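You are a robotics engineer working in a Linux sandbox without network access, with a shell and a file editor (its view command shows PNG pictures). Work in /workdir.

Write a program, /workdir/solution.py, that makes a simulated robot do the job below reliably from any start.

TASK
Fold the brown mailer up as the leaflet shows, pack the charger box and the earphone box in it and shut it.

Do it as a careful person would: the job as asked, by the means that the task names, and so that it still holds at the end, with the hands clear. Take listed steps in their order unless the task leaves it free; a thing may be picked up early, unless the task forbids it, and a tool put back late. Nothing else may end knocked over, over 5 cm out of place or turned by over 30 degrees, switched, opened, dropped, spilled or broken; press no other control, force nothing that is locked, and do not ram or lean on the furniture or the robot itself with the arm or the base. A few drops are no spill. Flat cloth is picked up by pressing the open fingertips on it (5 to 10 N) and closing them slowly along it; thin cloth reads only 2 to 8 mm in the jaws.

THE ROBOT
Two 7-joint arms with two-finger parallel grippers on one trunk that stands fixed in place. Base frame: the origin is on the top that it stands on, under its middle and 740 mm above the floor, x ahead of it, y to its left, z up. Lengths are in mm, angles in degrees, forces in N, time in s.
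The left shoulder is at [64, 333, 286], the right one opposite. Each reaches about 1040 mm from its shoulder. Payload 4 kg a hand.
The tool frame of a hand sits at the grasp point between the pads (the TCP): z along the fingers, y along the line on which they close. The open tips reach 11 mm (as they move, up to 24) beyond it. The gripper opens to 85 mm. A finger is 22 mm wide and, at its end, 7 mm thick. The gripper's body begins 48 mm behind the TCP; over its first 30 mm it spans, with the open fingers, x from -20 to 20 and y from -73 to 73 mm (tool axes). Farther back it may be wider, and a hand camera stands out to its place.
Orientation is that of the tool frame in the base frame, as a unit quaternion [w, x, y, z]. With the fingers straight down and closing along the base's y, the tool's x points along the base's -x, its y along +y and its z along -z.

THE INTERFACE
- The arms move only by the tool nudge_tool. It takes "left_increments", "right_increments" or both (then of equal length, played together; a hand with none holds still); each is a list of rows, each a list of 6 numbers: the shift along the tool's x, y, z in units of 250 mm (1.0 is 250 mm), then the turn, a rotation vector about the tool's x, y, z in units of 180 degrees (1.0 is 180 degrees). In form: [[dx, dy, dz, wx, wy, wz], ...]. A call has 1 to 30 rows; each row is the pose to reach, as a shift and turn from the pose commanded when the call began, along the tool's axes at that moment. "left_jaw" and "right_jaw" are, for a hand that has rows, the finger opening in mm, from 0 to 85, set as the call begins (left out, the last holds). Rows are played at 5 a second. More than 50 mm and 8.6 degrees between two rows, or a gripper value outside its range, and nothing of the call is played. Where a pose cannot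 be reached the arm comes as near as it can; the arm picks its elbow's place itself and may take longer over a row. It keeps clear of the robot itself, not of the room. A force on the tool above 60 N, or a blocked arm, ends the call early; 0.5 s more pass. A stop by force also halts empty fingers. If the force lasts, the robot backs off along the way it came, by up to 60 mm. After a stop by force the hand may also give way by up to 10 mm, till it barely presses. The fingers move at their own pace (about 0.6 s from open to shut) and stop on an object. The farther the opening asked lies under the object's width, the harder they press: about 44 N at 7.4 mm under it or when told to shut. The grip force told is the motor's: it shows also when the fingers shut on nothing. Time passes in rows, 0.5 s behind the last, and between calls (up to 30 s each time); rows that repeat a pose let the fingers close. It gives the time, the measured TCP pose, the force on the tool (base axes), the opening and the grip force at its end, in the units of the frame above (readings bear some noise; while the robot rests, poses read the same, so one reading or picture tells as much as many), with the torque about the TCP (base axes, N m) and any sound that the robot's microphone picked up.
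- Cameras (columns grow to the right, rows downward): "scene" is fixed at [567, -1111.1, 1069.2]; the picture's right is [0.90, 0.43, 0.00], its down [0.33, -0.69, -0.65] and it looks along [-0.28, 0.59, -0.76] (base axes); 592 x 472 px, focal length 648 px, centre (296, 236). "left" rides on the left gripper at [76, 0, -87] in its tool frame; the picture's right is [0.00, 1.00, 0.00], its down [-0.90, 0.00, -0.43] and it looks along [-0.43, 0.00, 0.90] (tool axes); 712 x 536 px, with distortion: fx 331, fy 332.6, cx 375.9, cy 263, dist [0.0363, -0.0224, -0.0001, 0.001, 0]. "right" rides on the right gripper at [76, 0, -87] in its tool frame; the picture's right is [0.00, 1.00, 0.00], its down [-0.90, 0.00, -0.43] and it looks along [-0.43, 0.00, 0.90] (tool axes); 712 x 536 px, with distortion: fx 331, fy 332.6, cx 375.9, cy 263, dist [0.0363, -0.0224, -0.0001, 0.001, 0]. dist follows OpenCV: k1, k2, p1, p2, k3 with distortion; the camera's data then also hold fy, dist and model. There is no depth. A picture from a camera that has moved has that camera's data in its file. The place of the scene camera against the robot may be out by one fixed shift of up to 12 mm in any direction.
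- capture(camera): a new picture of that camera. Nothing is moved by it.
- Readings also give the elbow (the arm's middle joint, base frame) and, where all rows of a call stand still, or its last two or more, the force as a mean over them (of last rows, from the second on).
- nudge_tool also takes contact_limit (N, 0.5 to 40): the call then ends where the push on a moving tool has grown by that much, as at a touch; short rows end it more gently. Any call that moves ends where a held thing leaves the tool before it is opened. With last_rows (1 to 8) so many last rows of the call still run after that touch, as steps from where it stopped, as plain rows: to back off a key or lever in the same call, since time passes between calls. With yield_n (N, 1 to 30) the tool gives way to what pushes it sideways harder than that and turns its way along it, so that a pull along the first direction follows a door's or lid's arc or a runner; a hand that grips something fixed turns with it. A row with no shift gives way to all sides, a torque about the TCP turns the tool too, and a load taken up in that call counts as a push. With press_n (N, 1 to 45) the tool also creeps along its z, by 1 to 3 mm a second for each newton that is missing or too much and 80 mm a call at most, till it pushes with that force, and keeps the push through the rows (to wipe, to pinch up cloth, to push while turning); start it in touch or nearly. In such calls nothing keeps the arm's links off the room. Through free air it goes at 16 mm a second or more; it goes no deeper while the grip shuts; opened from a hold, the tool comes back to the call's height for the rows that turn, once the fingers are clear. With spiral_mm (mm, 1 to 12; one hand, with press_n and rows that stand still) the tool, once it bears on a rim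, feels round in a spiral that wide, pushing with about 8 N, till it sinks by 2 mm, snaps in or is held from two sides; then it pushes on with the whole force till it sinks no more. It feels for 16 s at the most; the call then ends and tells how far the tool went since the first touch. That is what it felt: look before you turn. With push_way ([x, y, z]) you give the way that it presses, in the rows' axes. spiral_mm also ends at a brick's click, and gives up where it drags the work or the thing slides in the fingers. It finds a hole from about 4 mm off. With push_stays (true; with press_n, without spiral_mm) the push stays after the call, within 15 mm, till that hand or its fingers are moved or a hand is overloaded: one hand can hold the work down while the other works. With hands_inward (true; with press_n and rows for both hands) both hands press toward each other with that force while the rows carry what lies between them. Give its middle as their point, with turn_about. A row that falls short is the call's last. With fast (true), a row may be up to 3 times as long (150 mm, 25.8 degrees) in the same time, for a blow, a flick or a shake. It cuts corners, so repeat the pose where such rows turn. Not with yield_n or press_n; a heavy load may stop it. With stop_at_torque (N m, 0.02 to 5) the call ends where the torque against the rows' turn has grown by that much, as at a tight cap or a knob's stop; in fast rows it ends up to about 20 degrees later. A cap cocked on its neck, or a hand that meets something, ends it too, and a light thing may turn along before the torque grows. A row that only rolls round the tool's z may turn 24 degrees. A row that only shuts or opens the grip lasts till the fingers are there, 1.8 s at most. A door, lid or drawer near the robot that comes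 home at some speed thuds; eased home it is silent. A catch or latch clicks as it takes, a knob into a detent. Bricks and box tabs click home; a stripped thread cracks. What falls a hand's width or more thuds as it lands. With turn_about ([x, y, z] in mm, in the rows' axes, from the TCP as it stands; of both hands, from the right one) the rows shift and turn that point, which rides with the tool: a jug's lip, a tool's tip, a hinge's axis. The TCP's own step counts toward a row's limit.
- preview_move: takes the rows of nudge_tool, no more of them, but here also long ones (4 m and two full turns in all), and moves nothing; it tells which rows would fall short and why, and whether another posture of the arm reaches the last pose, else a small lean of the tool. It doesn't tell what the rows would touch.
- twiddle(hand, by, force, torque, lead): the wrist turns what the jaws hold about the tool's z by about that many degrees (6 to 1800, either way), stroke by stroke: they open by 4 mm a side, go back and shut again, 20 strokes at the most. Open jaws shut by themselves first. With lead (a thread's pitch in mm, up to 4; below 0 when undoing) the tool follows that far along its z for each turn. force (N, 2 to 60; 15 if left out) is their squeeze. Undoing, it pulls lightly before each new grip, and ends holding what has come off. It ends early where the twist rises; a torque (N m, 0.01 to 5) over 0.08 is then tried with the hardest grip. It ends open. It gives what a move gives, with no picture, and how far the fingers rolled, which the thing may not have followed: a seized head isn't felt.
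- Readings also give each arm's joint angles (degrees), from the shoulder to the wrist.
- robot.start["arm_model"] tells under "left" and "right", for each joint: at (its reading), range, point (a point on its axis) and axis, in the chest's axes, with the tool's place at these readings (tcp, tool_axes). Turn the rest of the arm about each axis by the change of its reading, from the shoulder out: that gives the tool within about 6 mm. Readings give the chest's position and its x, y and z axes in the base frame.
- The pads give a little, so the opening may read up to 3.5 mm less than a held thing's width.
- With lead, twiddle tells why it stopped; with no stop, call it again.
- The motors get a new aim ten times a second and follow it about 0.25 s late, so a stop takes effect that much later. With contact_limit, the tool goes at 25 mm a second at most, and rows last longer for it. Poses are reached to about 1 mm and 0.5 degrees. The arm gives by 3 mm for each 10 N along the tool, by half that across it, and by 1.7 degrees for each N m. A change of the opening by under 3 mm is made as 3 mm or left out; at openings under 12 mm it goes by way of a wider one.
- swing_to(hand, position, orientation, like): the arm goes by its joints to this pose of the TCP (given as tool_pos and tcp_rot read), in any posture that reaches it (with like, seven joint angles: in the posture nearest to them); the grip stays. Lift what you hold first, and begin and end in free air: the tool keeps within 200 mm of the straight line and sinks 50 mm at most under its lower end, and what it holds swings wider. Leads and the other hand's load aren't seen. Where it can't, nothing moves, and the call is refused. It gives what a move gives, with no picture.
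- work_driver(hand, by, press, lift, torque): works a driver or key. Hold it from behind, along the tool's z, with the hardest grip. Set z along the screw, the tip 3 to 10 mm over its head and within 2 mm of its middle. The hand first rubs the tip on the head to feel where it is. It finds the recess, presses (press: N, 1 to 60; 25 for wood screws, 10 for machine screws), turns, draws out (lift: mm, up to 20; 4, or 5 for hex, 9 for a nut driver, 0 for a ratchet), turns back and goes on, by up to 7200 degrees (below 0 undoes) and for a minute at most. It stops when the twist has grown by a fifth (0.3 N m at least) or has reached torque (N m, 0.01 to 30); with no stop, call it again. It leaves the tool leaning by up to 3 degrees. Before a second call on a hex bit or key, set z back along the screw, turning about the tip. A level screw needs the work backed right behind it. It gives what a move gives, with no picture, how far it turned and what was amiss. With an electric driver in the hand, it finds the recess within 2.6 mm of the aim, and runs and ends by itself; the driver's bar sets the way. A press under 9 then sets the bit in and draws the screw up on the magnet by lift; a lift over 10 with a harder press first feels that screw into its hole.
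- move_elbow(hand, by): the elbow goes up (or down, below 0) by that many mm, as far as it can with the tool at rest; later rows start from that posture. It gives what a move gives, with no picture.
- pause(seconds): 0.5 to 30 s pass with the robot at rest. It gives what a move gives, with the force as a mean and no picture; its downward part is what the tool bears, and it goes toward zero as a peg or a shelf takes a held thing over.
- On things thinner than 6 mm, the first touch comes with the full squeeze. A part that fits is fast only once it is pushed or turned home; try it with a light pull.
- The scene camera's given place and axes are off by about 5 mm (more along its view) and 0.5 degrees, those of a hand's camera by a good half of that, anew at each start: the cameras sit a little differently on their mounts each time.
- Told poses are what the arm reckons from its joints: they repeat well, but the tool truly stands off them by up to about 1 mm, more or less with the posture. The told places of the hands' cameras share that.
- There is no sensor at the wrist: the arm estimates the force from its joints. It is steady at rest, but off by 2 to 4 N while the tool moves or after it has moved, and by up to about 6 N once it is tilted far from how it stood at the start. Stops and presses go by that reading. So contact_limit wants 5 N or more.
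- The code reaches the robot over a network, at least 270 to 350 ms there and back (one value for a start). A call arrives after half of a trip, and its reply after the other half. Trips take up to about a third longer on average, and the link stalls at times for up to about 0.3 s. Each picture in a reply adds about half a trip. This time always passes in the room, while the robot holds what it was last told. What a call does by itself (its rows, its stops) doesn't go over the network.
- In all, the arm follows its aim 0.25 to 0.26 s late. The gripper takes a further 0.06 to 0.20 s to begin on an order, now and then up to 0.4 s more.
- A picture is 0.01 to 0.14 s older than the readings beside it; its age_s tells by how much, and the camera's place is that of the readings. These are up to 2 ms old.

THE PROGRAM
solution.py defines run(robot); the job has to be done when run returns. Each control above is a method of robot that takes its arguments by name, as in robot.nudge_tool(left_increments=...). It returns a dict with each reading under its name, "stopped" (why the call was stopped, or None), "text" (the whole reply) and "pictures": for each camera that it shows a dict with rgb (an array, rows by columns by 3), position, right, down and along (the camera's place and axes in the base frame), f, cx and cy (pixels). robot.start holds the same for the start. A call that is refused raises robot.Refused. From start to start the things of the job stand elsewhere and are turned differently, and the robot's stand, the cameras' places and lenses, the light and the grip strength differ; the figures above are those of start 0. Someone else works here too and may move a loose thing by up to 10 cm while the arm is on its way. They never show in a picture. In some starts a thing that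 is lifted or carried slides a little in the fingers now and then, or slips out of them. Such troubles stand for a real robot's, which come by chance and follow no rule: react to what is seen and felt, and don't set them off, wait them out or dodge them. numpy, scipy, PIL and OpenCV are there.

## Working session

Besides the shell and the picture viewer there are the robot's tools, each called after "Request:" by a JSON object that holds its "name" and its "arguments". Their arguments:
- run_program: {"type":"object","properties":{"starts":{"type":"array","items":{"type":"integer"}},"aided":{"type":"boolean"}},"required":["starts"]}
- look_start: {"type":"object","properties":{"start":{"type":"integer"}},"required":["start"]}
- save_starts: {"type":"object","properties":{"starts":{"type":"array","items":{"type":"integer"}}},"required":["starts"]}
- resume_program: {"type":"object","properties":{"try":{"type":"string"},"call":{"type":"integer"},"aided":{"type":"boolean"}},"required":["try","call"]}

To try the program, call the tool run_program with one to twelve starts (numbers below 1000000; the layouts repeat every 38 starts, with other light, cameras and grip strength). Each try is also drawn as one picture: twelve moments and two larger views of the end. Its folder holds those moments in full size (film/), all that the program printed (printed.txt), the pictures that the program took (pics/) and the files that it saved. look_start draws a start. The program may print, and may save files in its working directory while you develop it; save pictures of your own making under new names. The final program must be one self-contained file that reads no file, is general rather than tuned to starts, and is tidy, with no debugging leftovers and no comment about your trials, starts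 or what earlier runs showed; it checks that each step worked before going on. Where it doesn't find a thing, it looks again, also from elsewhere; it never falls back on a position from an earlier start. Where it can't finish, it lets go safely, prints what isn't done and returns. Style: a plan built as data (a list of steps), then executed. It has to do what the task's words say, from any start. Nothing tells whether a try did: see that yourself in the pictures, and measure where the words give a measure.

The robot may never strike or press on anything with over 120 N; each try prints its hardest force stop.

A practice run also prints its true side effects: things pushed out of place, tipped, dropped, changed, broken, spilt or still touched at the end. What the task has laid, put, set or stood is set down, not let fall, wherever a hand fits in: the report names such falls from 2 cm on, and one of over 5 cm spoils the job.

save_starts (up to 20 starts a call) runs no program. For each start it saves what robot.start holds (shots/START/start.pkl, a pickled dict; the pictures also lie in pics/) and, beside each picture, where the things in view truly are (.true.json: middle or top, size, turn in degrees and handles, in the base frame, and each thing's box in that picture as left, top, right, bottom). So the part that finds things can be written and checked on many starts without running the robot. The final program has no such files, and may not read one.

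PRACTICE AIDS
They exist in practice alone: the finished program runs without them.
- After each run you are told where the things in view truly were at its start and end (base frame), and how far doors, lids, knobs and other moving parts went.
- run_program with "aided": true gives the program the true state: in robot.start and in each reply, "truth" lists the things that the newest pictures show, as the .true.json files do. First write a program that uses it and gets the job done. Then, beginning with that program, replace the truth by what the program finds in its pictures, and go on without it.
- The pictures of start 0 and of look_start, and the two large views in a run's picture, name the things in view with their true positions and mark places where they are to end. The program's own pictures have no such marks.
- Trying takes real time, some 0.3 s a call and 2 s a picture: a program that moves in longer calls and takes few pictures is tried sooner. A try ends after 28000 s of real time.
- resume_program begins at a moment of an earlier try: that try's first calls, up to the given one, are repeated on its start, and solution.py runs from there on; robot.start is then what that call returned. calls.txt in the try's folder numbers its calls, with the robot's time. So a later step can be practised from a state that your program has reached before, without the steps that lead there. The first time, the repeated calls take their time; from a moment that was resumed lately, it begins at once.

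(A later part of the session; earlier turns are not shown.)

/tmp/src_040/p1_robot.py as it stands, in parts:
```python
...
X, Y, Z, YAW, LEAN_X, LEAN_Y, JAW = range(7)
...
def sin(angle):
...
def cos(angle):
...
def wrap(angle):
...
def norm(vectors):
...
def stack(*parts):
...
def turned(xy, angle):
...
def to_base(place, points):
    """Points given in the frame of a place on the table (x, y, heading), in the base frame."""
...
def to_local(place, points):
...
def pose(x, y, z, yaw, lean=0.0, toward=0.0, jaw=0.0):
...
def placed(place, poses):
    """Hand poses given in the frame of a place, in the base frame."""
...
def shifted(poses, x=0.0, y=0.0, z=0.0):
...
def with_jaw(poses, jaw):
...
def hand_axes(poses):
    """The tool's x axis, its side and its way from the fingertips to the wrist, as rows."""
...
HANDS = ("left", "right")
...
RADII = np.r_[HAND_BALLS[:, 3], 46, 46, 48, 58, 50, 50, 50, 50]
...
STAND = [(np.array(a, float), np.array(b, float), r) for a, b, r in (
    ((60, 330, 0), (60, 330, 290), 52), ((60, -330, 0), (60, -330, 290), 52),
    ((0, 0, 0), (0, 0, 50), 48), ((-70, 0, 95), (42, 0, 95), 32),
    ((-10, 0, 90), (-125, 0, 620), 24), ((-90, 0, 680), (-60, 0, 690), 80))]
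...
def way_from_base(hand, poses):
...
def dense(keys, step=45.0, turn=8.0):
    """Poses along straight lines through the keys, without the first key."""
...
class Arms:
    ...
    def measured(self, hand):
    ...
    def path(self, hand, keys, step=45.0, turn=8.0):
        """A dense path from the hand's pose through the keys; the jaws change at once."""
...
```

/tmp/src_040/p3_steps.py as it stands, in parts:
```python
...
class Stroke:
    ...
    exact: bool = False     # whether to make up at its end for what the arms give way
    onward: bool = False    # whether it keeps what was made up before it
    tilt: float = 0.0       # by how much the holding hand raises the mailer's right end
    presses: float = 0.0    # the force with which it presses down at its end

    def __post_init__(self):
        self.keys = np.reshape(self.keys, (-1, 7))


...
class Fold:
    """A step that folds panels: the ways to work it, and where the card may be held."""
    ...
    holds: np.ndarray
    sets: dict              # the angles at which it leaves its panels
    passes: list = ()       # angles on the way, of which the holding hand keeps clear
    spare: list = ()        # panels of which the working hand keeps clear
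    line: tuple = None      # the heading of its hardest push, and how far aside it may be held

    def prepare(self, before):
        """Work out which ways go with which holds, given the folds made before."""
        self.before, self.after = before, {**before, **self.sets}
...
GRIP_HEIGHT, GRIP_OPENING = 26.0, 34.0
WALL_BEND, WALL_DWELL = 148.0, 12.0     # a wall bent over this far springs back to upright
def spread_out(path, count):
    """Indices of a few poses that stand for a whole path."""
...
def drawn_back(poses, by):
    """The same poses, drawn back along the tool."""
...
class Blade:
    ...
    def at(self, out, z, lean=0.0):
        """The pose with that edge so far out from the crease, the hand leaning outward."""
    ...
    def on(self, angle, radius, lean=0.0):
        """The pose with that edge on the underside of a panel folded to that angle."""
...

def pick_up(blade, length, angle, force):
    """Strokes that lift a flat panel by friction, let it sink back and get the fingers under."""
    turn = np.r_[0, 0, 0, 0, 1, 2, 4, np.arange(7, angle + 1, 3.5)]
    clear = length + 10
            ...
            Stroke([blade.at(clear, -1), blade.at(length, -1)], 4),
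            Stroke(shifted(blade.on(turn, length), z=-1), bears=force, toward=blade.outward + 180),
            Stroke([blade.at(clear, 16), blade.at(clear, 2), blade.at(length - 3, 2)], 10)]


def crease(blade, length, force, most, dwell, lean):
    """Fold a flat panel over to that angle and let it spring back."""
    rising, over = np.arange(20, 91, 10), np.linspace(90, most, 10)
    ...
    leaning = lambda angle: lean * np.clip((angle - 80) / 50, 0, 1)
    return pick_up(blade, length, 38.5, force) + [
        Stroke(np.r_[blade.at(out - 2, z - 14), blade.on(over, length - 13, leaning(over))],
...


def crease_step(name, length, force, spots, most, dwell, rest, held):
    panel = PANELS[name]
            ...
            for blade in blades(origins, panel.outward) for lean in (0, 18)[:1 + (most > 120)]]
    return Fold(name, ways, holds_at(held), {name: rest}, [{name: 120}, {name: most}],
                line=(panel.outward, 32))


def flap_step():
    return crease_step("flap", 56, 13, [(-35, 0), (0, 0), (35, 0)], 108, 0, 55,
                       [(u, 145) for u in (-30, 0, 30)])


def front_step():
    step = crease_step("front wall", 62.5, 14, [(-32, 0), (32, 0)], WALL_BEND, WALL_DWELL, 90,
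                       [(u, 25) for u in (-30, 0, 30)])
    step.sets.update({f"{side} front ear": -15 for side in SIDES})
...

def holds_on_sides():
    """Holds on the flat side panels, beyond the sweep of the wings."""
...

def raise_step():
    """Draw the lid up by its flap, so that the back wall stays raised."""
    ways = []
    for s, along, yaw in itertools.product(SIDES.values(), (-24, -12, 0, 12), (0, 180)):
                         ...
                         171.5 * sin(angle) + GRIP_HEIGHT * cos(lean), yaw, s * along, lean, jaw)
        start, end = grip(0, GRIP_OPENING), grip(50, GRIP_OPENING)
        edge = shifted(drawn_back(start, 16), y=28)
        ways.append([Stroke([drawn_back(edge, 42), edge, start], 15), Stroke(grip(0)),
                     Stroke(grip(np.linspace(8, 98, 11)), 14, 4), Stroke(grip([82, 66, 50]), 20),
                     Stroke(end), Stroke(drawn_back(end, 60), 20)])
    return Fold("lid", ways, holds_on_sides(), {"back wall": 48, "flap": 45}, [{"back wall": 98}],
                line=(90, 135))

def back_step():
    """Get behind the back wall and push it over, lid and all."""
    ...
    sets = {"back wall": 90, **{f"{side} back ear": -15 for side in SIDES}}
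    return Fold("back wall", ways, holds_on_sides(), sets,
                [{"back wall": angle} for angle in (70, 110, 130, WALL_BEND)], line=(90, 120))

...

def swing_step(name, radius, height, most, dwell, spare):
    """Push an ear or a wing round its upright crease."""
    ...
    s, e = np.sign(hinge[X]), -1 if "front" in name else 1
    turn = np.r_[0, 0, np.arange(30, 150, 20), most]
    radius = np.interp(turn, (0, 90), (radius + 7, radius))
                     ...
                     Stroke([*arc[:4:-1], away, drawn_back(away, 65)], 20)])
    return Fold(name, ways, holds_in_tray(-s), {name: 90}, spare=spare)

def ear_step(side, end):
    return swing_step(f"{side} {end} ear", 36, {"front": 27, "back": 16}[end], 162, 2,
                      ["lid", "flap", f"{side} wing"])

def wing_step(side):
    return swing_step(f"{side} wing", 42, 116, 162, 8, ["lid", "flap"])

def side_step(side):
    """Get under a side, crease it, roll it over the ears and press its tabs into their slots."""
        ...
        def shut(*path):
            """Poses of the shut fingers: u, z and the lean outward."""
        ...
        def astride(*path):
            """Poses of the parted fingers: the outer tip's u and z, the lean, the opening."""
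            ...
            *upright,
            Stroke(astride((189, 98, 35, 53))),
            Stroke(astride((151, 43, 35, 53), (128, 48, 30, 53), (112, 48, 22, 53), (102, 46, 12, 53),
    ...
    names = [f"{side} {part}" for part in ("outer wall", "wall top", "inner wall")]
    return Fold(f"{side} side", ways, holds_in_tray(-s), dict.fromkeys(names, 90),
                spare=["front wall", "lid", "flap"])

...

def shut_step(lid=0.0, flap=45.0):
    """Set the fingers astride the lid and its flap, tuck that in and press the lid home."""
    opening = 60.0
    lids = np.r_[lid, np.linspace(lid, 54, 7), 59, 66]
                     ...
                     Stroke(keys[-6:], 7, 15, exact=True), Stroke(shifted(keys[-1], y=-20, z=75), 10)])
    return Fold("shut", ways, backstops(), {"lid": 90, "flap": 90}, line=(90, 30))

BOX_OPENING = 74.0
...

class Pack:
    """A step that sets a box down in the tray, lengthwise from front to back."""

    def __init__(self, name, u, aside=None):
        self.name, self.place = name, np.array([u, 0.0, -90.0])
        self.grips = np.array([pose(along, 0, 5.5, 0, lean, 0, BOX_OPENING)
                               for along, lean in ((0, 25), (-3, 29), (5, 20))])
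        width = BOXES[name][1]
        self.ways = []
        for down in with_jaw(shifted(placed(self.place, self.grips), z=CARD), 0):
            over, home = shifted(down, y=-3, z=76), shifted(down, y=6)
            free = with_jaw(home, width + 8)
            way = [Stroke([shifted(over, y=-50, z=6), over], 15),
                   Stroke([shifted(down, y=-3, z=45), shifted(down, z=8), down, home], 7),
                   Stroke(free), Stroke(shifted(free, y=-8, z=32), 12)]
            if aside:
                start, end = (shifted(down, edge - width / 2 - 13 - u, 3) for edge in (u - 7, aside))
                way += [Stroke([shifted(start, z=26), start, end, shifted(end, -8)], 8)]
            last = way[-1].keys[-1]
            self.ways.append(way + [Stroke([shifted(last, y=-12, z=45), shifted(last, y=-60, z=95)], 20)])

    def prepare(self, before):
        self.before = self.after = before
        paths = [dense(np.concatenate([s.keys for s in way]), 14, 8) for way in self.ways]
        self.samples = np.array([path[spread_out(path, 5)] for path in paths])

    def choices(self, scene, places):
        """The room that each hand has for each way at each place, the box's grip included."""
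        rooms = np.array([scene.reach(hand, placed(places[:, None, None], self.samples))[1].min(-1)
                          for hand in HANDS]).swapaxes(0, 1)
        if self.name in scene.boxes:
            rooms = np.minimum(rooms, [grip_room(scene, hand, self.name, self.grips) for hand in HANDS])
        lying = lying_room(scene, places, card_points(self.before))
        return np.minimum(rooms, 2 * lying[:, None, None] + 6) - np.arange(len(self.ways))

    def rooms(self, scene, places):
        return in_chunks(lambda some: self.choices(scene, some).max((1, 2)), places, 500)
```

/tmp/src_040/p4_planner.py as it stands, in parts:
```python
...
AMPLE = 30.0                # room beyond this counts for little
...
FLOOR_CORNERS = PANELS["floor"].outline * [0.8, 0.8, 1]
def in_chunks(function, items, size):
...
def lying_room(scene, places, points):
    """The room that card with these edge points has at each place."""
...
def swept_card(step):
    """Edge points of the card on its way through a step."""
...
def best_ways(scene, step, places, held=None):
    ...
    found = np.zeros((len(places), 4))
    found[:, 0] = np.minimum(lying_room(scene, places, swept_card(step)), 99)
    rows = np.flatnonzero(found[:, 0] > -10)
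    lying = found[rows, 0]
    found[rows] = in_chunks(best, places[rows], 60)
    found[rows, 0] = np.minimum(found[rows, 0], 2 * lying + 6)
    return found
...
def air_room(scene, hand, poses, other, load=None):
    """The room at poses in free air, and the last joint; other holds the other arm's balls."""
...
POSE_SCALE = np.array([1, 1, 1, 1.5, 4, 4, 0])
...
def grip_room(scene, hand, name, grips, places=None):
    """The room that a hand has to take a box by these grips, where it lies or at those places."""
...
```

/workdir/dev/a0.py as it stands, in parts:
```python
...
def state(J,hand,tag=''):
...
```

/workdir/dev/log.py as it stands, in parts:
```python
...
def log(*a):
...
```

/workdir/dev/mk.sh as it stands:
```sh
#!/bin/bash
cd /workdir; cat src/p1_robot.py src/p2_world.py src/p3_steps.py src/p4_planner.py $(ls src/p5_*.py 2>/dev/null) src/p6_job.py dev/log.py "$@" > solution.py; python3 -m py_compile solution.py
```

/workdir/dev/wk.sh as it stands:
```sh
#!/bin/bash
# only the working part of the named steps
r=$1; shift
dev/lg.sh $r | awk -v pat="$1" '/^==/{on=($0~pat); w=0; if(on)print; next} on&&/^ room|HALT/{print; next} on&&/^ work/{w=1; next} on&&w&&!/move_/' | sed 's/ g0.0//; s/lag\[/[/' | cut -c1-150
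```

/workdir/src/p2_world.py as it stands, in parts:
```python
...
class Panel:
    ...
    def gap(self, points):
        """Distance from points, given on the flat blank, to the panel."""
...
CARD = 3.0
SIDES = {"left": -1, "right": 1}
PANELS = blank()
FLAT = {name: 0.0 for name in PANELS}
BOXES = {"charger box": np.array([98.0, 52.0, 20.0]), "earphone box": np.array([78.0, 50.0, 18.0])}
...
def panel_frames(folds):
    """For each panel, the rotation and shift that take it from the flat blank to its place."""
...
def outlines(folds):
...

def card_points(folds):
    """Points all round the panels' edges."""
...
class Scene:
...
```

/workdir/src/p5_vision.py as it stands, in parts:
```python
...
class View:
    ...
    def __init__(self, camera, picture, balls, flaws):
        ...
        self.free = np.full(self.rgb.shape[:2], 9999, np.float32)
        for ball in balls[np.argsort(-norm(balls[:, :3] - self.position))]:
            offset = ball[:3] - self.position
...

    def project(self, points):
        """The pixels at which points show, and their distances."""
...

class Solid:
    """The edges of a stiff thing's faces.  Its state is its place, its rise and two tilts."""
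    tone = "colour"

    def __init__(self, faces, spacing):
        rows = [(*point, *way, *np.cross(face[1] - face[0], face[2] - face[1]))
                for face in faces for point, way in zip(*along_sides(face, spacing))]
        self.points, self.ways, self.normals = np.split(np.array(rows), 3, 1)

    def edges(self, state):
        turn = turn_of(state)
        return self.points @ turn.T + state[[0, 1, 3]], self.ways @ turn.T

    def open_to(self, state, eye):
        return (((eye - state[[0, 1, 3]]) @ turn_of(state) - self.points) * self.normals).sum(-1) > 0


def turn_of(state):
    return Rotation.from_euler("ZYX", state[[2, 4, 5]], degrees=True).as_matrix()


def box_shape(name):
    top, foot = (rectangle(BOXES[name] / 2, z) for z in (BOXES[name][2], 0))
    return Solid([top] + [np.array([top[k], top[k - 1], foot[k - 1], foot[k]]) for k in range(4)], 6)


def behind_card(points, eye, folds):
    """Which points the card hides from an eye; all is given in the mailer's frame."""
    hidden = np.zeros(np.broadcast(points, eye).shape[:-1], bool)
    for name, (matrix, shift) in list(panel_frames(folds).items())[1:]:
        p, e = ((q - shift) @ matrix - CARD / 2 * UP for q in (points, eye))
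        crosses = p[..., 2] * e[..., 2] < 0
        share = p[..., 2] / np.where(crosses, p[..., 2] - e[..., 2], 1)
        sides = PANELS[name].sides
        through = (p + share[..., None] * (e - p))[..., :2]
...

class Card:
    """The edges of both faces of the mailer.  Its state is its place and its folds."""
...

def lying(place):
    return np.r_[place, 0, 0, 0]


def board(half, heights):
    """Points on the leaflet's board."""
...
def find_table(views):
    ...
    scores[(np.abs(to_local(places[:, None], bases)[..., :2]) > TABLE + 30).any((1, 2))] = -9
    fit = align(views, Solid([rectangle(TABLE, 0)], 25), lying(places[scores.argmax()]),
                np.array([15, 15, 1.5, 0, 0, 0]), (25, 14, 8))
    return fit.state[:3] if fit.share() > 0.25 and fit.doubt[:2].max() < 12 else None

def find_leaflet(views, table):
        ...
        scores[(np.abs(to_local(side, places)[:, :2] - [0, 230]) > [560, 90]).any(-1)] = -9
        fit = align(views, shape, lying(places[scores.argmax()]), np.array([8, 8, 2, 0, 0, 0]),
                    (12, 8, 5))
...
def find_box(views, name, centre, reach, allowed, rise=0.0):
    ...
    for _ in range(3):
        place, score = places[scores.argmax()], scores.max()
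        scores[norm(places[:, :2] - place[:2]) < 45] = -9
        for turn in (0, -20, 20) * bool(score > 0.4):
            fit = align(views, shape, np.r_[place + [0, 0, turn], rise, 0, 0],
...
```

View /tmp/v.png

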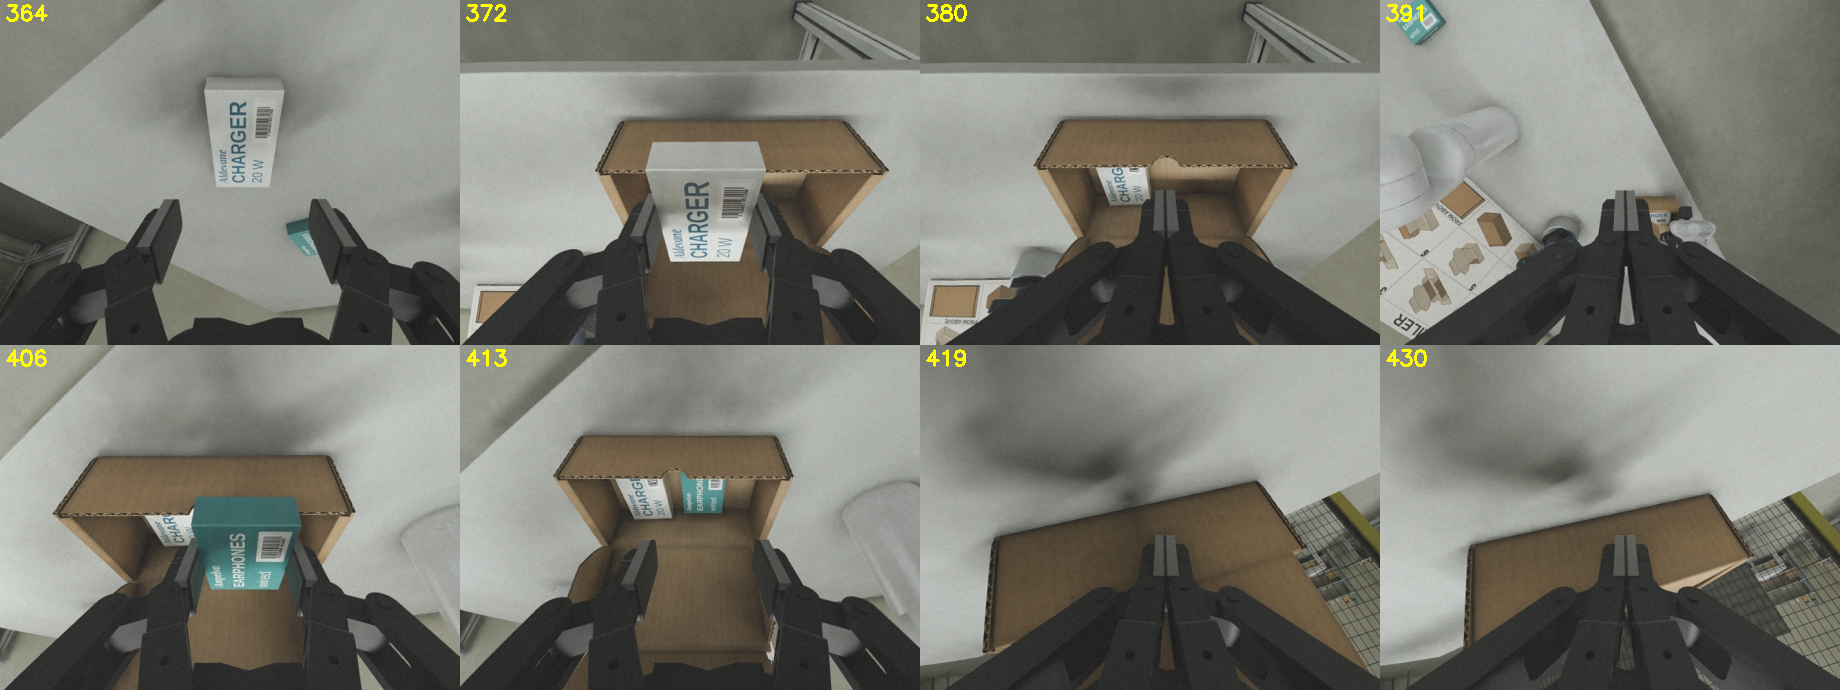

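```bash
cd /workdir && dev/wk.sh 038_start6 'right side' | head -42; dev/wk.sh 040_start6 'shut' | head; dev/wk.sh 039_start6 'shut' | head -24; tail -3 runs/040_start6/log.txt | cut -c1-250
```

```text
== right side
 room 15.0 right hold [-52.  -56.5  26.  180.  -24.   -0.   34. ] way [120.  47. 128. -90.  28.   0.   0.]
 #90 468s R6 l[1 0 -2] r[0 -1 -1] 
 #91 471s R10 l[1 2 -2] r[0 -1 -2] 
 #92 473s R6 l[1 1 -2] r[0 1 0] M240,-80,3 y-16 t2 B=92 F=91 Lid=6 Rw=7
 #93 475s pause l[1 0 -3] r[0 1 0] 
 #94 478s R10 l[0 1 -2] r[0 -1 -2] M240,-79,2 y-15 t0 B=87 F=89 Lid=1 Rw=1
 #95 480s R8 l[0 1 -1] r[0 -1 0] B=85
 #96 483s L4 g2.9 l[2 2 -2] r[1 -1 0] M240,-79,15 y-15 t7 Lo=5
 #97 485s R6 l[0 2 -2] r[2 -1 -1] M239,-79,15 y-15 t7 Ro=3
 #98 487s L4 g2.9 l[-1 1 1] r[1 -1 -2] M240,-79,2 y-15 t1 Ri=6 Ro=11 Rt=6
 #99 494s R29 l[2 1 1] r[-2 -2 1] M241,-78,2 y-15 t0 B=83 Rbe=89 Rfe=89 Ri=59 Ro=90 Rt=88
 #100 498s pause l[2 1 1] r[-2 -2 1] 
 #101 501s R11 l[1 1 2] r[0 -1 -1] Rbe=84 Rfe=87 Ri=29 Ro=41 Rt=47
 #102 504s R12 l[1 1 1] r[0 -1 -1] 
 #103 506s R6 l[0 -1 1] r[2 3 0] M239,-83,4 y-17 t3 [-0.8 -1.6 -0.3] B=91 F=92 Rbe=87
 #104 508s pause l[0 -1 1] r[2 3 0] 
 #105 511s R10 l[0 1 0] r[0 0 -1] M240,-79,2 y-15 t0 B=89 F=90
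 #106 513s R6 g53.7 l[0 1 1] r[0 0 -1] Rbe=84
 #107 518s R19 g51.9 l[-4 2 0] r[2 -1 5] M238,-80,2 y-15 t0 B=86 Rbe=90 Rfe=90 Ri=55 Ro=90 Rt=84
 #108 520s R1 g37.6 l[-1 2 1] r[0 -1 0] M240,-79,2 y-15 t0 Ri=65 Rt=89
 #109 521s R1 g26.4 l[-1 1 -2] r[-1 -2 8] [ 1.9 -0.6 1.1] Ri=78 Rt=85
 #110 523s R1 g9.2 l[1 1 0] r[-1 0 -1] Ri=109 Rt=70
 #111 525s R6 g29.9 l[0 1 0] r[0 -1 -1] Ri=103 Rt=76
 #112 527s R3 l[1 3 3] r[0 0 0] Ri=98 Rt=81
 #113 528s R3 l[3 1 1] r[-2 0 19] M241,-79,2 y-15 t0 [-1.3 -2.1 -6.7] Ri=91 Rt=88
 #114 530s R3 l[3 2 1] r[-1 -1 39] [ -2.9 -3.5 -12.6] Ri=85 Rt=95
 #115 531s R4 l[2 2 2] r[0 0 0] M240,-79,2 y-15 t0 B=88
== shut
 room 23.5 right hold [  0.   68.4  42.   90.  -19.   32.9   0. ] way [ 41.5  57.4 196.6   0.  -14.    8.   60. ]
 #101 917s R12 g60.1 l[0 1 0] r[0 -2 0] [-0.8 -0.8 2.5] 
 #102 918s R3 g60.1 l[0 1 0] r[-1 -1 0] 
 #103 925s R20 g60.5 l[-1 2 0] r[3 -2 2] M239,-119,2 y62 t0 [-1.4 1. -1.1] Lid=55 T=108
 #104 929s R13 g60.1 l[0 2 0] r[0 0 1] M256,-127,2 y59 t0 Lid=90 T=88
   short 0.7
 #105 930s R1 g60.1 l[0 2 0] r[0 0 2] 
   short 0.2
 #106 946s pause l[0 2 0] r[0 0 1] M255,-127,2 y59 t0 
== shut
 room 28.8 left hold [-62.   69.6  42.   90.  -34.6  20.    0. ] way [-62.   34.8 208.8 180.   20.    0.    0. ]
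 #99 930s L13 l[0 0 -1] r[0 -1 -2] [ 0.1 -1.8 -0.4] 
 #100 932s L3 l[0 2 -1] r[0 -1 -2] 
 #101 937s L21 l[0 4 3] r[-2 -1 -1] M278,-240,2 y119 t0 [-3.1 -1.6 -1.5] Lid=52 T=96
   short 4.2
 #102 938s L1 l[1 5 2] r[-2 -1 -1] [-3.5 -1.7 -1. ] T=102
   short 0.0
 #103 940s L7 l[1 0 2] r[-2 -2 -1] [-3. -1. -1.3] Lid=59
 #104 943s L9 l[3 2 0] r[-1 -1 -1] M269,-235,6 y128 t5 [-1.5 -0.1 -1.3] Lid=19 T=77
 #105 945s L9 l[5 14 17] r[-6 -8 -1] M269,-235,8 y128 t7 [ -4.3 -2.3 -12.4] B=86 Lid=44 T=109
 #106 946s L2 l[7 14 20] r[-6 -9 -1] M269,-235,7 y128 t6 [ -5.5 -1.4 -14.4] 
 #107 948s L2 l[9 14 21] r[-6 -9 -1] M269,-236,7 y128 t5 [ -7.1 -1.2 -16.1] B=84 Lid=46 T=107
 #108 949s L2 l[9 14 24] r[-6 -10 -1] M268,-236,6 y129 t5 [ -7.5 -0.5 -18.6] 
 #109 950s L2 l[10 15 26] r[-6 -10 -1] M267,-236,5 y129 t4 [ -8. -0.5 -20.8] 
 #110 951s L2 l[11 15 29] r[-6 -10 -1] M267,-236,5 y129 t3 [ -9.1 0.1 -23.1] 
 #111 952s L1 l[11 16 31] r[-5 -10 -1] M266,-237,4 y129 t3 [-10. 0.3 -24.9] 
 #112 963s pause l[11 17 29] r[-6 -12 -1] M263,-238,3 y131 t2 Lid=48 T=105
 #113 966s L9 l[0 0 -2] r[0 -2 -1] M258,-237,2 y134 t0 B=88 Lid=19 T=73
 #116 969s R8 l[0 0 -2] r[1 -2 -1] M257,-239,2 y133 t0 T=70
 #118 981s pause l[0 0 -2] r[1 -2 -1] M257,-240,2 y133 t0 
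  #107 948s nudge R8 g60.1 l[0 2 0] r[0 -1 -2] M255,-127,2 y59 t0 B=91 F=89 Lbe=89 Li=86 Lid=91 Lo=89 Lt=92 Lw=92 Rbe=89 Rt=92 Rw=90 T=88  
  #113 952s nudge L6 g0.0 l[1 2 -3] r[0 -1 -1] M255,-127,2 y59 t0 B=91 F=89 Lbe=89 Lfe=89 Li=86 Lid=91 Lo=89 Lt=92 Lw=92 Rfe=89 Ri=86 Ro=89 Rt=92 Rw=90 T=88  
  #115 959s pause  l[1 2 -4] r[0 -1 -1] M255,-127,2 y59 t0 B=91 F=89 Lbe=89 Lfe=89 Li=86 Lid=91 Lo=89 Lt=92 Lw=92 Rfe=89 Ri=86 Ro=89 Rt=92 Rw=90 T=88  
```

```bash
cd /workdir && cp -r src /tmp/src_041 && python3 - <<'E'
s=open('src/p3_steps.py').read()
def rep(a,b,n=1):
    global s
    assert s.count(a)>=1,a
    s=s.replace(a,b)
rep('''    onward: bool = False    # whether it keeps what was made up before it
''','')
rep('''    presses: float = 0.0    # the force with which it presses down at its end
''','''    presses: float = 0.0    # the force with which it presses down at its end
    unless: tuple = None    # a panel and an angle: once that is reached, it is left out
''')
rep('''    sets: dict              # the angles at which it leaves its panels
''','''    sets: dict              # the angles at which it leaves its panels
    goal: dict              # for the panels to check: the least angle, and a good one
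''')
rep('''    line: tuple = None      # the heading of its hardest push, and how far aside it may be held
''','''    line: tuple = None      # the heading of its hardest push, and how far aside it may be held
    slides: float = 0.0     # how far it may draw the mailer forward
    anew: object = None     # makes the step again for the folds that a failed attempt has left
''')
rep('''def pick_up(blade, length, angle, force):''','''def pick_up(name, blade, length, force):''')
rep('''np.arange(7, angle + 1, 3.5)]''','''np.arange(7, 39, 3.5)]''')
rep('''            Stroke(shifted(blade.on(turn, length), z=-1), bears=force, toward=blade.outward + 180),
            Stroke([blade.at(clear, 16), blade.at(clear, 2), blade.at(length - 3, 2)], 10)]''','''            Stroke(shifted(blade.on(turn, length), z=-1), bears=force, toward=blade.outward + 180,
                   unless=(name, 10)),
            Stroke([blade.at(clear, 16), blade.at(clear, 2), blade.at(length - 3, 2)], 10)]''')
rep('''def crease(blade, length, force, most, dwell, lean):''','''def crease(name, blade, length, force, most, dwell, lean):''')
rep('''pick_up(blade, length, 38.5, force)''','''pick_up(name, blade, length, force)''')
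rep('''def crease_step(name, length, force, spots, most, dwell, rest, held):''','''def crease_step(name, length, force, spots, most, dwell, rest, goal, held):''')
rep('''crease(blade, length, force, most, dwell, lean)
''','''crease(name, blade, length, force, most, dwell, lean)
''')
rep('''{name: rest}, [{name: 120}, {name: most}],
                line=(panel.outward, 32))''','''{name: rest}, {name: goal},
                [{name: 120}, {name: most}], line=(panel.outward, 32))''')
rep('''108, 0, 55,
''','''108, 0, 55, (30, 40),
''')
rep('''WALL_BEND, WALL_DWELL, 90,
                       [(u, 25)''','''WALL_BEND, WALL_DWELL, 90,
                       (65, 80), [(u, 25)''')
rep('''def raise_step():
    """Draw the lid up by its flap, so that the back wall stays raised."""
    ways = []''','''def raise_step(folds=FLAT):
    """Draw the lid up by its flap, so that the back wall stays raised."""
    ways, raised = [], folds["back wall"]''')
rep('''start, end = grip(0, GRIP_OPENING), grip(50, GRIP_OPENING)''','''start, end = grip(raised, GRIP_OPENING), grip(50, GRIP_OPENING)''')
rep('''Stroke(grip(0)),
                     Stroke(grip(np.linspace(8, 98, 11)), 14, 4), Stroke(grip([82, 66, 50]), 20),
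                     Stroke(end), Stroke(drawn_back(end, 60), 20)])
    return Fold("lid", ways, holds_on_sides(), {"back wall": 48, "flap": 45}, [{"back wall": 98}],
                line=(90, 135))''','''Stroke(grip(raised)),
                     Stroke(grip(np.linspace(raised + 8, 98, 11)), 14, 4),
                     Stroke(grip([82, 66, 50]), 20), Stroke(end), Stroke(drawn_back(end, 60), 20)])
    return Fold("lid", ways, holds_on_sides(), {"back wall": 48, "flap": 45}, {"back wall": (30, 36)},
                [{"back wall": 98}], line=(90, 135), anew=raise_step)''')
rep('''holds_on_sides(), sets,
''','''holds_on_sides(), sets, {"back wall": (70, 80)},
''')
rep('''def swing_step(name, radius, height, most, dwell, spare):''','''def swing_step(name, radius, height, dwell, goal, spare):''')
rep('''np.arange(30, 150, 20), most]''','''np.arange(30, 150, 20), 162]''')
rep('''{name: 90}, spare=spare)''','''{name: 90}, {name: goal}, spare=spare)''')
rep('''[end], 162, 2,
''','''[end], 2, (55, 70),
''')
rep('''42, 116, 162, 8, [''','''42, 116, 8, (70, 82), [''')
a=s.index('        ways.append([\n            *upright,'); b=s.index('            Stroke(astride((189, 98')
s=s[:a]+'''        creasing = [
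            Stroke(shut((275, 70, lean), (262, 7, lean)), 25),
            Stroke(shut((229, 7, lean), (227, 18, lean)), 10, tilt=6.5 * s),
            Stroke(shut((208, 38, lean), (158, 90, lean), (125, 101, 18), (94, 102, 14), (69, 92, 6),
                        (54, 72, 0), (50, 54, 0), (49, 31, 0), (54, 19, 0)), 12, 3),
            Stroke(shut((48, 34, 0), (48, 70, 0), (70, 100, 8), (120, 112, 18), (165, 115, 30)), 22)]
        ways.append([
            *(replace(stroke, unless=(f"{side} outer wall", 22)) for stroke in upright + creasing),
            *upright,
'''+s[b:]
rep('''dict.fromkeys(names, 90),
                spare=''','''dict.fromkeys(names, 90),
                {names[0]: (78, 78)}, spare=''')
rep('''def shut_step(lid=0.0, flap=45.0):
    """Set the fingers astride the lid and its flap, tuck that in and press the lid home."""
    opening = 60.0''','''def shut_step(folds={"lid": 0.0, "flap": 45.0}):
    """Set the fingers astride the lid and its flap, tuck that in and press the lid home."""
    opening, lid, flap = 60.0, min(folds["lid"], 48), folds["flap"]''')
rep('''{"lid": 90, "flap": 90}, line=(90, 30))''','''{"lid": 90, "flap": 90}, {"lid": (80, 84)},
                line=(90, 30), slides=35, anew=shut_step)''')
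a=s.index('class Pack:')
s=s[:a]+'''class Pack:
    """A step that sets a box down in the tray, lengthwise from front to back."""
    grips = np.array([pose(along, 0, 5.5, 0, lean, 0, BOX_OPENING)
                      for along, lean in ((0, 25), (-3, 29), (5, 20))])

    def __init__(self, name, u, aside=None):
        self.name, self.u, self.aside = name, u, aside

    def strokes(self, grip):
        """Lower the box, let it go and, if another is to follow, push it aside."""
        width = BOXES[self.name][1]
        down = with_jaw(shifted(placed(np.array([self.u, 0.0, -90.0]), grip), z=CARD), 0)
        over, home = shifted(down, y=-3, z=76), shifted(down, y=6)
        free = with_jaw(home, width + 8)
        way = [Stroke([shifted(over, y=-50, z=6), over], 15),
               Stroke([shifted(down, y=-3, z=45), shifted(down, z=8), down, home], 7),
               Stroke(free), Stroke(shifted(free, y=-8, z=32), 12)]
        if self.aside:
            start, end = (shifted(down, edge - width / 2 - 13 - self.u, 3)
                          for edge in (self.u - 7, self.aside))
            way += [Stroke([shifted(start, z=26), start, end, shifted(end, -8)], 8)]
        last = way[-1].keys[-1]
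        return way + [Stroke([shifted(last, y=-12, z=45), shifted(last, y=-60, z=95)], 20)]

    def prepare(self, before):
        self.before = self.after = before
        paths = [dense(np.concatenate([s.keys for s in self.strokes(grip)]), 14, 8)
                 for grip in self.grips]
        self.samples = np.array([path[spread_out(path, 5)] for path in paths])

    def choices(self, scene, places):
        """The room that each hand has for each grip at each place, taking the box included."""
        rooms = np.array([scene.reach(hand, placed(places[:, None, None], self.samples))[1].min(-1)
                          for hand in HANDS]).swapaxes(0, 1)
        if self.name in scene.boxes:
            rooms = np.minimum(rooms, [grip_room(scene, hand, self.name, self.grips) for hand in HANDS])
        lying = lying_room(scene, places, card_points(self.before))
        return np.minimum(rooms, 2 * lying[:, None, None] + 6) - np.arange(len(self.grips))

    def rooms(self, scene, places):
        return in_chunks(lambda some: self.choices(scene, some).max((1, 2)), places, 500)


def make_plan(scene):
    """The steps of the job.  First comes whichever edge is easier to raise: it is the handle."""
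    edges = [flap_step(), front_step()]
    for step in edges:
        step.prepare(FLAT)
    flap, front = (step.rooms(scene, scene.mailer[None])[0] for step in edges)
    steps = [
        *([front_step(), flap_step()] if front > flap else [flap_step(), front_step()]),
        raise_step(), back_step(),
        ear_step("right", "back"), ear_step("right", "front"), side_step("right"),
        ear_step("left", "back"), ear_step("left", "front"), side_step("left"),
        wing_step("left"), wing_step("right"),
        Pack("charger box", 24, aside=48), Pack("earphone box", -26),
        shut_step()]
    folds = FLAT
    for step in steps:
        step.prepare(folds)
        folds = step.after
    return steps
'''
open('src/p3_steps.py','w').write(s)

s=open('src/p4_planner.py').read()
rep('''    found[:, 0] = np.minimum(lying_room(scene, places, swept_card(step)), 99)
''','''    found[:, 0] = np.minimum(lying_room(scene, places, swept_card(step)), 99)
    if step.slides:
        slid = to_base(places[:, None], FLOOR_CORNERS - [0, step.slides, 0])
        found[:, 0] = np.minimum(found[:, 0], scene.inset(slid).min(-1))
''')
s+='''

LENS, LENS_TILT = np.array([76.0, 0.0, 111.0]), 25.5        # a hand's camera, along the hand's axes
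STANCES = np.array([pose(0, 0, 0, yaw, lean, toward) for yaw in range(0, 360, 30)
                    for lean in (0, 15, 30) for toward in range(0, 360 if lean else 1, 45)])


def plan_views(scene, hand, start, other, targets, unlike=()):
    """Poses from which a hand's camera sees these groups of points, the best first."""
    poses = np.tile(with_jaw(STANCES, start[JAW]), (3, 1))
    distance = np.repeat([220, 290, 390], len(STANCES))[:, None]
    poses[:, :3] = targets[0].mean(0) + (
        (distance * [sin(10), 0, cos(10)] - LENS)[:, None] @ hand_axes(poses))[:, 0]
    poses = np.r_[[start], poses]
    room, twist = air_room(scene, hand, poses, other)
    room[0] = AMPLE
    poses[:, YAW] = way_from_base(hand, poses) - twist + wrap(
        poses[:, YAW] - way_from_base(hand, poses) + twist)
    poses, room = poses[room > 12], room[room > 12]
    axes = hand_axes(poses)
    eyes = (poses[:, :3] + LENS @ axes)[:, None]
    merit = 0.004 * np.minimum(room, AMPLE) - 0.0006 * norm((poses - start) * POSE_SCALE)
    merit[0] += 0.08
    for earlier in unlike:
        merit -= np.maximum(1 - np.abs(wrap(poses[:, YAW] - earlier[YAW])) / 100, 0)
    blocks = np.r_[np.c_[other, RADII], [(*(a + share * (b - a)), r) for a, b, r in STAND
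                                         for share in np.linspace(0, 1, 5)]]
    for points in targets:
        rays = points - eyes
        length = norm(rays)
        rays /= length[..., None]
        x, side, up = np.moveaxis(rays @ axes.swapaxes(1, 2), -1, 0)
        ahead, high = turned(stack(-up, x), LENS_TILT).transpose(2, 0, 1)
        seen = (np.abs(high - 0.35 * ahead) < 0.39 * ahead) & (np.abs(side) < 0.95 * ahead)
        centres = blocks[:, :3] - eyes
        along = np.clip(rays @ centres.swapaxes(1, 2), 0, length[..., None])
        seen &= (norm(centres)[:, None] ** 2 - along ** 2 > blocks[:, 3] ** 2).all(-1)
        if scene.mailer is not None:
            seen &= ~behind_card(to_local(scene.mailer, points - 5 * rays),
                                 to_local(scene.mailer, eyes), scene.folds)
        merit += (seen * np.sqrt(250 / np.maximum(length, 200))).mean(-1)
    return poses[np.argsort(-merit)]
'''
open('src/p4_planner.py','w').write(s)

s=open('src/p5_vision.py').read()
a=s.index('def behind_card'); b=s.index('class Card:')
behind=s[a:b]; s=s[:a]+s[b:]
a=s.index('        for ball in balls[np.argsort'); b=s.index('    def project(self')
s=s[:a]+'''        self.hide(balls)

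    def hide(self, balls):
        """Count what lies behind these balls as unseen."""
        offsets = balls[:, :3] - self.position
        distance = norm(offsets)
        rows = np.flatnonzero((distance > 1.25 * balls[:, 3]) & (offsets @ self.axes[2] > 0.3 * distance))
        rows = rows[np.argsort(-distance[rows])]
        rims = stack(cos(ROUND), sin(ROUND)) @ np.linalg.svd(offsets[rows, None])[2][:, 1:]
        rims = self.project(balls[rows, None, :3] + balls[rows, None, 3:] * rims)[0]
        free = np.full_like(self.free, 9999)
        for rim, near in zip(np.int32(rims.clip(-3000, 3000)), (distance - balls[:, 3])[rows]):
            cv2.fillConvexPoly(free, rim, float(near))
        self.free = np.minimum(self.free, free)

'''+s[b:]
a=s.index('class Solid:'); b=s.index('def box_shape')
s=s[:a]+'''class Solid:
    """The edges of a stiff thing's faces.  Its state is its place."""
    tone = "colour"

    def __init__(self, faces, spacing):
        rows = [(*point, *way, *np.cross(face[1] - face[0], face[2] - face[1]))
                for face in faces for point, way in zip(*along_sides(face, spacing))]
        self.points, self.ways, self.normals = np.split(np.array(rows), 3, 1)

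    def frame(self, place):
        return to_base(place * [0, 0, 1], np.eye(3)), place * [1, 1, 0]

    def edges(self, state):
        axes, origin = self.frame(state)
        return self.points @ axes + origin, self.ways @ axes

    def open_to(self, state, eye):
        axes, origin = self.frame(state)
        return (((eye - origin) @ axes.T - self.points) * self.normals).sum(-1) > 0


class Held(Solid):
    """A box in a hand.  Its state is the grip: the hand's pose in the box's frame."""

    def __init__(self, name, hand_pose):
        super().__init__(box_faces(name), 6)
        self.hand_pose = hand_pose

    def frame(self, grip):
        axes = hand_axes(grip).T @ hand_axes(self.hand_pose)
        return axes, self.hand_pose[:3] - grip[:3] @ axes


'''+s[b:]
rep('''def box_shape(name):
    top, foot = (rectangle(BOXES[name] / 2, z) for z in (BOXES[name][2], 0))
    return Solid([top] + [np.array([top[k], top[k - 1], foot[k - 1], foot[k]]) for k in range(4)], 6)''','''def box_faces(name, rise=0.0):
    top, foot = (rectangle(BOXES[name] / 2, rise + z) for z in (BOXES[name][2], 0))
    return [top] + [np.array([top[k], top[k - 1], foot[k - 1], foot[k]]) for k in range(4)]''')
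rep('''def lying(place):
    return np.r_[place, 0, 0, 0]


''','')
rep('''lying(places[scores.argmax()]),
                np.array([15, 15, 1.5, 0, 0, 0]), (25, 14, 8))
    return fit.state[:3] if''','''places[scores.argmax()],
                np.array([15, 15, 1.5]), (25, 14, 8))
    return fit.state if''')
a=s.index('        fit = align(views, shape, lying(places[scores.argmax()]), np.array([8, 8, 2')
s=s[:a]+'''        fit = align(views, shape, places[scores.argmax()], np.array([8, 8, 2]), (12, 8, 5))
        found.append((scores.max() + fit.share(), side, fit.state))
    merit, side, place = max(found, key=lambda choice: choice[0])
    return (side, place) if merit > 1.05 else (table, None)


def card_patches(folds, spacing):
    """For each panel, points all over it."""
    flat = stack(*np.meshgrid(np.arange(-230, 231, spacing), np.arange(-119, 286, spacing)), CARD / 2)
    frames = panel_frames(folds)
    return [flat[panel.gap(flat) <= -CARD / 2] @ frames[name][0].T + frames[name][1]
            for name, panel in PANELS.items()]


def find_card(views, folds, centre, reach, turns):
    """The place at which the mailer, so folded, covers the most that is brown."""
    points = np.concatenate(card_patches(folds, 19))
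    points[:, 2] = 2 + 12 * np.round(points[:, 2] / 12)
    places, scores = search(views, "brown", points, points[:0], centre, reach, turns, 6)
    return places[scores.argmax()] if scores.max() > 0.25 else None


def fold_spreads(folds):
    """How far each fold may be off its last known angle."""
    rolled = [side for side in SIDES if folds[f"{side} outer wall"] > 78]
    spreads = {name: 5.0 for name in PANELS}
    for name, outline in outlines(folds).items():
        if outline[:, 2].max() < 8 or (name.endswith(("wall", "top")) and name.split()[0] in rolled):
            spreads[name] = 1.5
    return {**spreads, "floor": 0.0}


def fit_card(views, place, folds, loose=()):
    """The mailer as the views show it near that place; the loose panels may be well off."""
    spreads = {**fold_spreads(folds), **dict.fromkeys(loose, 12.0)}
    return align(views, MAILER, np.r_[place, list(folds.values())],
                 np.r_[5, 5, 2.5, list(spreads.values())], (12, 9, 6, 4, 3))


def find_box(views, name, centre, reach, allowed, rise=0.0):
    """The place of a box that lies flat at that height, or None."""
    half, top = BOXES[name][:2] / 2, BOXES[name][2] + rise
    look = "teal" if name == "earphone box" else "printed white"
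    inside = np.r_[lattice(half - 7, (7, 4), top), lattice(half - 7, (5, 3), rise)]
    places, scores = search(views, look, inside, along_sides(rectangle(half + 26, top / 2), 30)[0],
                            centre, reach, np.arange(0, 180, 10.0), 4)
    scores[~allowed(places)] = -9
    shape, fits = Solid(box_faces(name, rise), 6), []
    for _ in range(3):
        place, score = places[scores.argmax()], scores.max()
        scores[norm(places[:, :2] - place[:2]) < 45] = -9
        for turn in (0, -20, 20) * bool(score > 0.3):
            fit = align(views, shape, place + [0, 0, turn], np.array([10, 10, 15]), (12, 10, 7, 5, 3))
            fits.append((fit.share() + 0.3 * score, fit))
    merit, fit = max(fits, key=lambda choice: choice[0], default=(0, None))
    log('   box', name, np.round([100*f[0] for f in fits]), fit and round(fit.share(), 2), fit and fit.doubt)
    return fit.state if merit > 0.85 else None


class Eyes:
    """Takes pictures, and keeps what has been learnt about the cameras."""

    def __init__(self, arms):
        self.arms = arms
        self.flaws = {camera: np.zeros(6) for camera in CAMERAS}
        self.greys = {}

    def views_of(self, reply):
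        balls = robot_balls(self.arms.reading, {hand: self.arms.measured(hand) for hand in HANDS})
        return [View(camera, picture, balls, self.flaws) for camera, picture in reply["pictures"].items()]

    def capture(self, *cameras):
        return [view for camera in cameras
                for view in self.views_of(self.arms.robot.capture(camera=camera))]

    def balance(self, views):
        self.greys = {camera: plain_grey([view for view in views if view.camera == camera])
                      for camera in CAMERAS}

    def developed(self, views, scene):
        for view in views:
            view.develop(self.greys[view.camera])
        if scene.leaflet is not None:
            hide(views, to_base(scene.leaflet, board(np.linspace(-1, 1, 22), range(0, 266, 17))), 16)
        return views


def hide(views, points, radius):
    for view in views:
        view.hide(np.c_[points, np.full(len(points), radius)])


def hide_card(views, scene):
    """Count what lies behind the raised panels as unseen."""
    points = np.concatenate(card_patches(scene.folds, 7))
    hide(views, to_base(scene.mailer, points[points[:, 2] > 22]), 5)
'''
open('src/p5_vision.py','w').write(s)
s=open('src/p2_world.py').read()
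rep('def card_points(folds):',behind+'def card_points(folds):')
open('src/p2_world.py','w').write(s)
E
sed -n '/^def find_table/,/^def card_patches/p' src/p5_vision.py
```

```text
def find_table(views):
    inside, outside = (along_sides(rectangle(TABLE + by, 0), 45)[0] for by in (-22, 22))
    places, scores = search(views, "grey", np.r_[inside, lattice(TABLE - 90, (16, 8), 0)], outside,
                            (0, 0), 640, np.arange(-90, 90, 2.0), 12)
    bases = np.array([SHOULDER[hand] for hand in HANDS])
    scores[(np.abs(to_local(places[:, None], bases)[..., :2]) > TABLE + 30).any((1, 2))] = -9
    fit = align(views, Solid([rectangle(TABLE, 0)], 25), places[scores.argmax()],
                np.array([15, 15, 1.5]), (25, 14, 8))
    return fit.state if fit.share() > 0.25 and fit.doubt[:2].max() < 12 else None


def find_leaflet(views, table):
    """The table, turned so that the leaflet stands toward its +y edge, and the leaflet."""
    columns, rows = np.array([-0.64, 0, 0.64]), np.array([42, 120, 196])      # of its drawings
    drawings = board(np.r_[columns - 0.08, columns + 0.08], np.r_[rows - 9, rows + 9])
    paper = np.r_[board((-0.95, -0.32, 0.32, 0.95), np.r_[rows, 84, 160]), board(columns, (84, 160))]
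    shape = Solid([board((-1, 1), (0, LEAFLET[2]))[[0, 1, 3, 2]]], 12)
    found = []
    for side in (table, table + [0, 0, 180]):
        middle = to_base(side, np.array([0, 230.0, 0]))
        places, scores = search(views, "grey", paper, drawings, middle, 560,
                                side[2] + np.arange(-33, 34, 3.0), 7)
        scores[(np.abs(to_local(side, places)[:, :2] - [0, 230]) > [560, 90]).any(-1)] = -9
        fit = align(views, shape, places[scores.argmax()], np.array([8, 8, 2]), (12, 8, 5))
        found.append((scores.max() + fit.share(), side, fit.state))
    merit, side, place = max(found, key=lambda choice: choice[0])
    return (side, place) if merit > 1.05 else (table, None)


def card_patches(folds, spacing):
```

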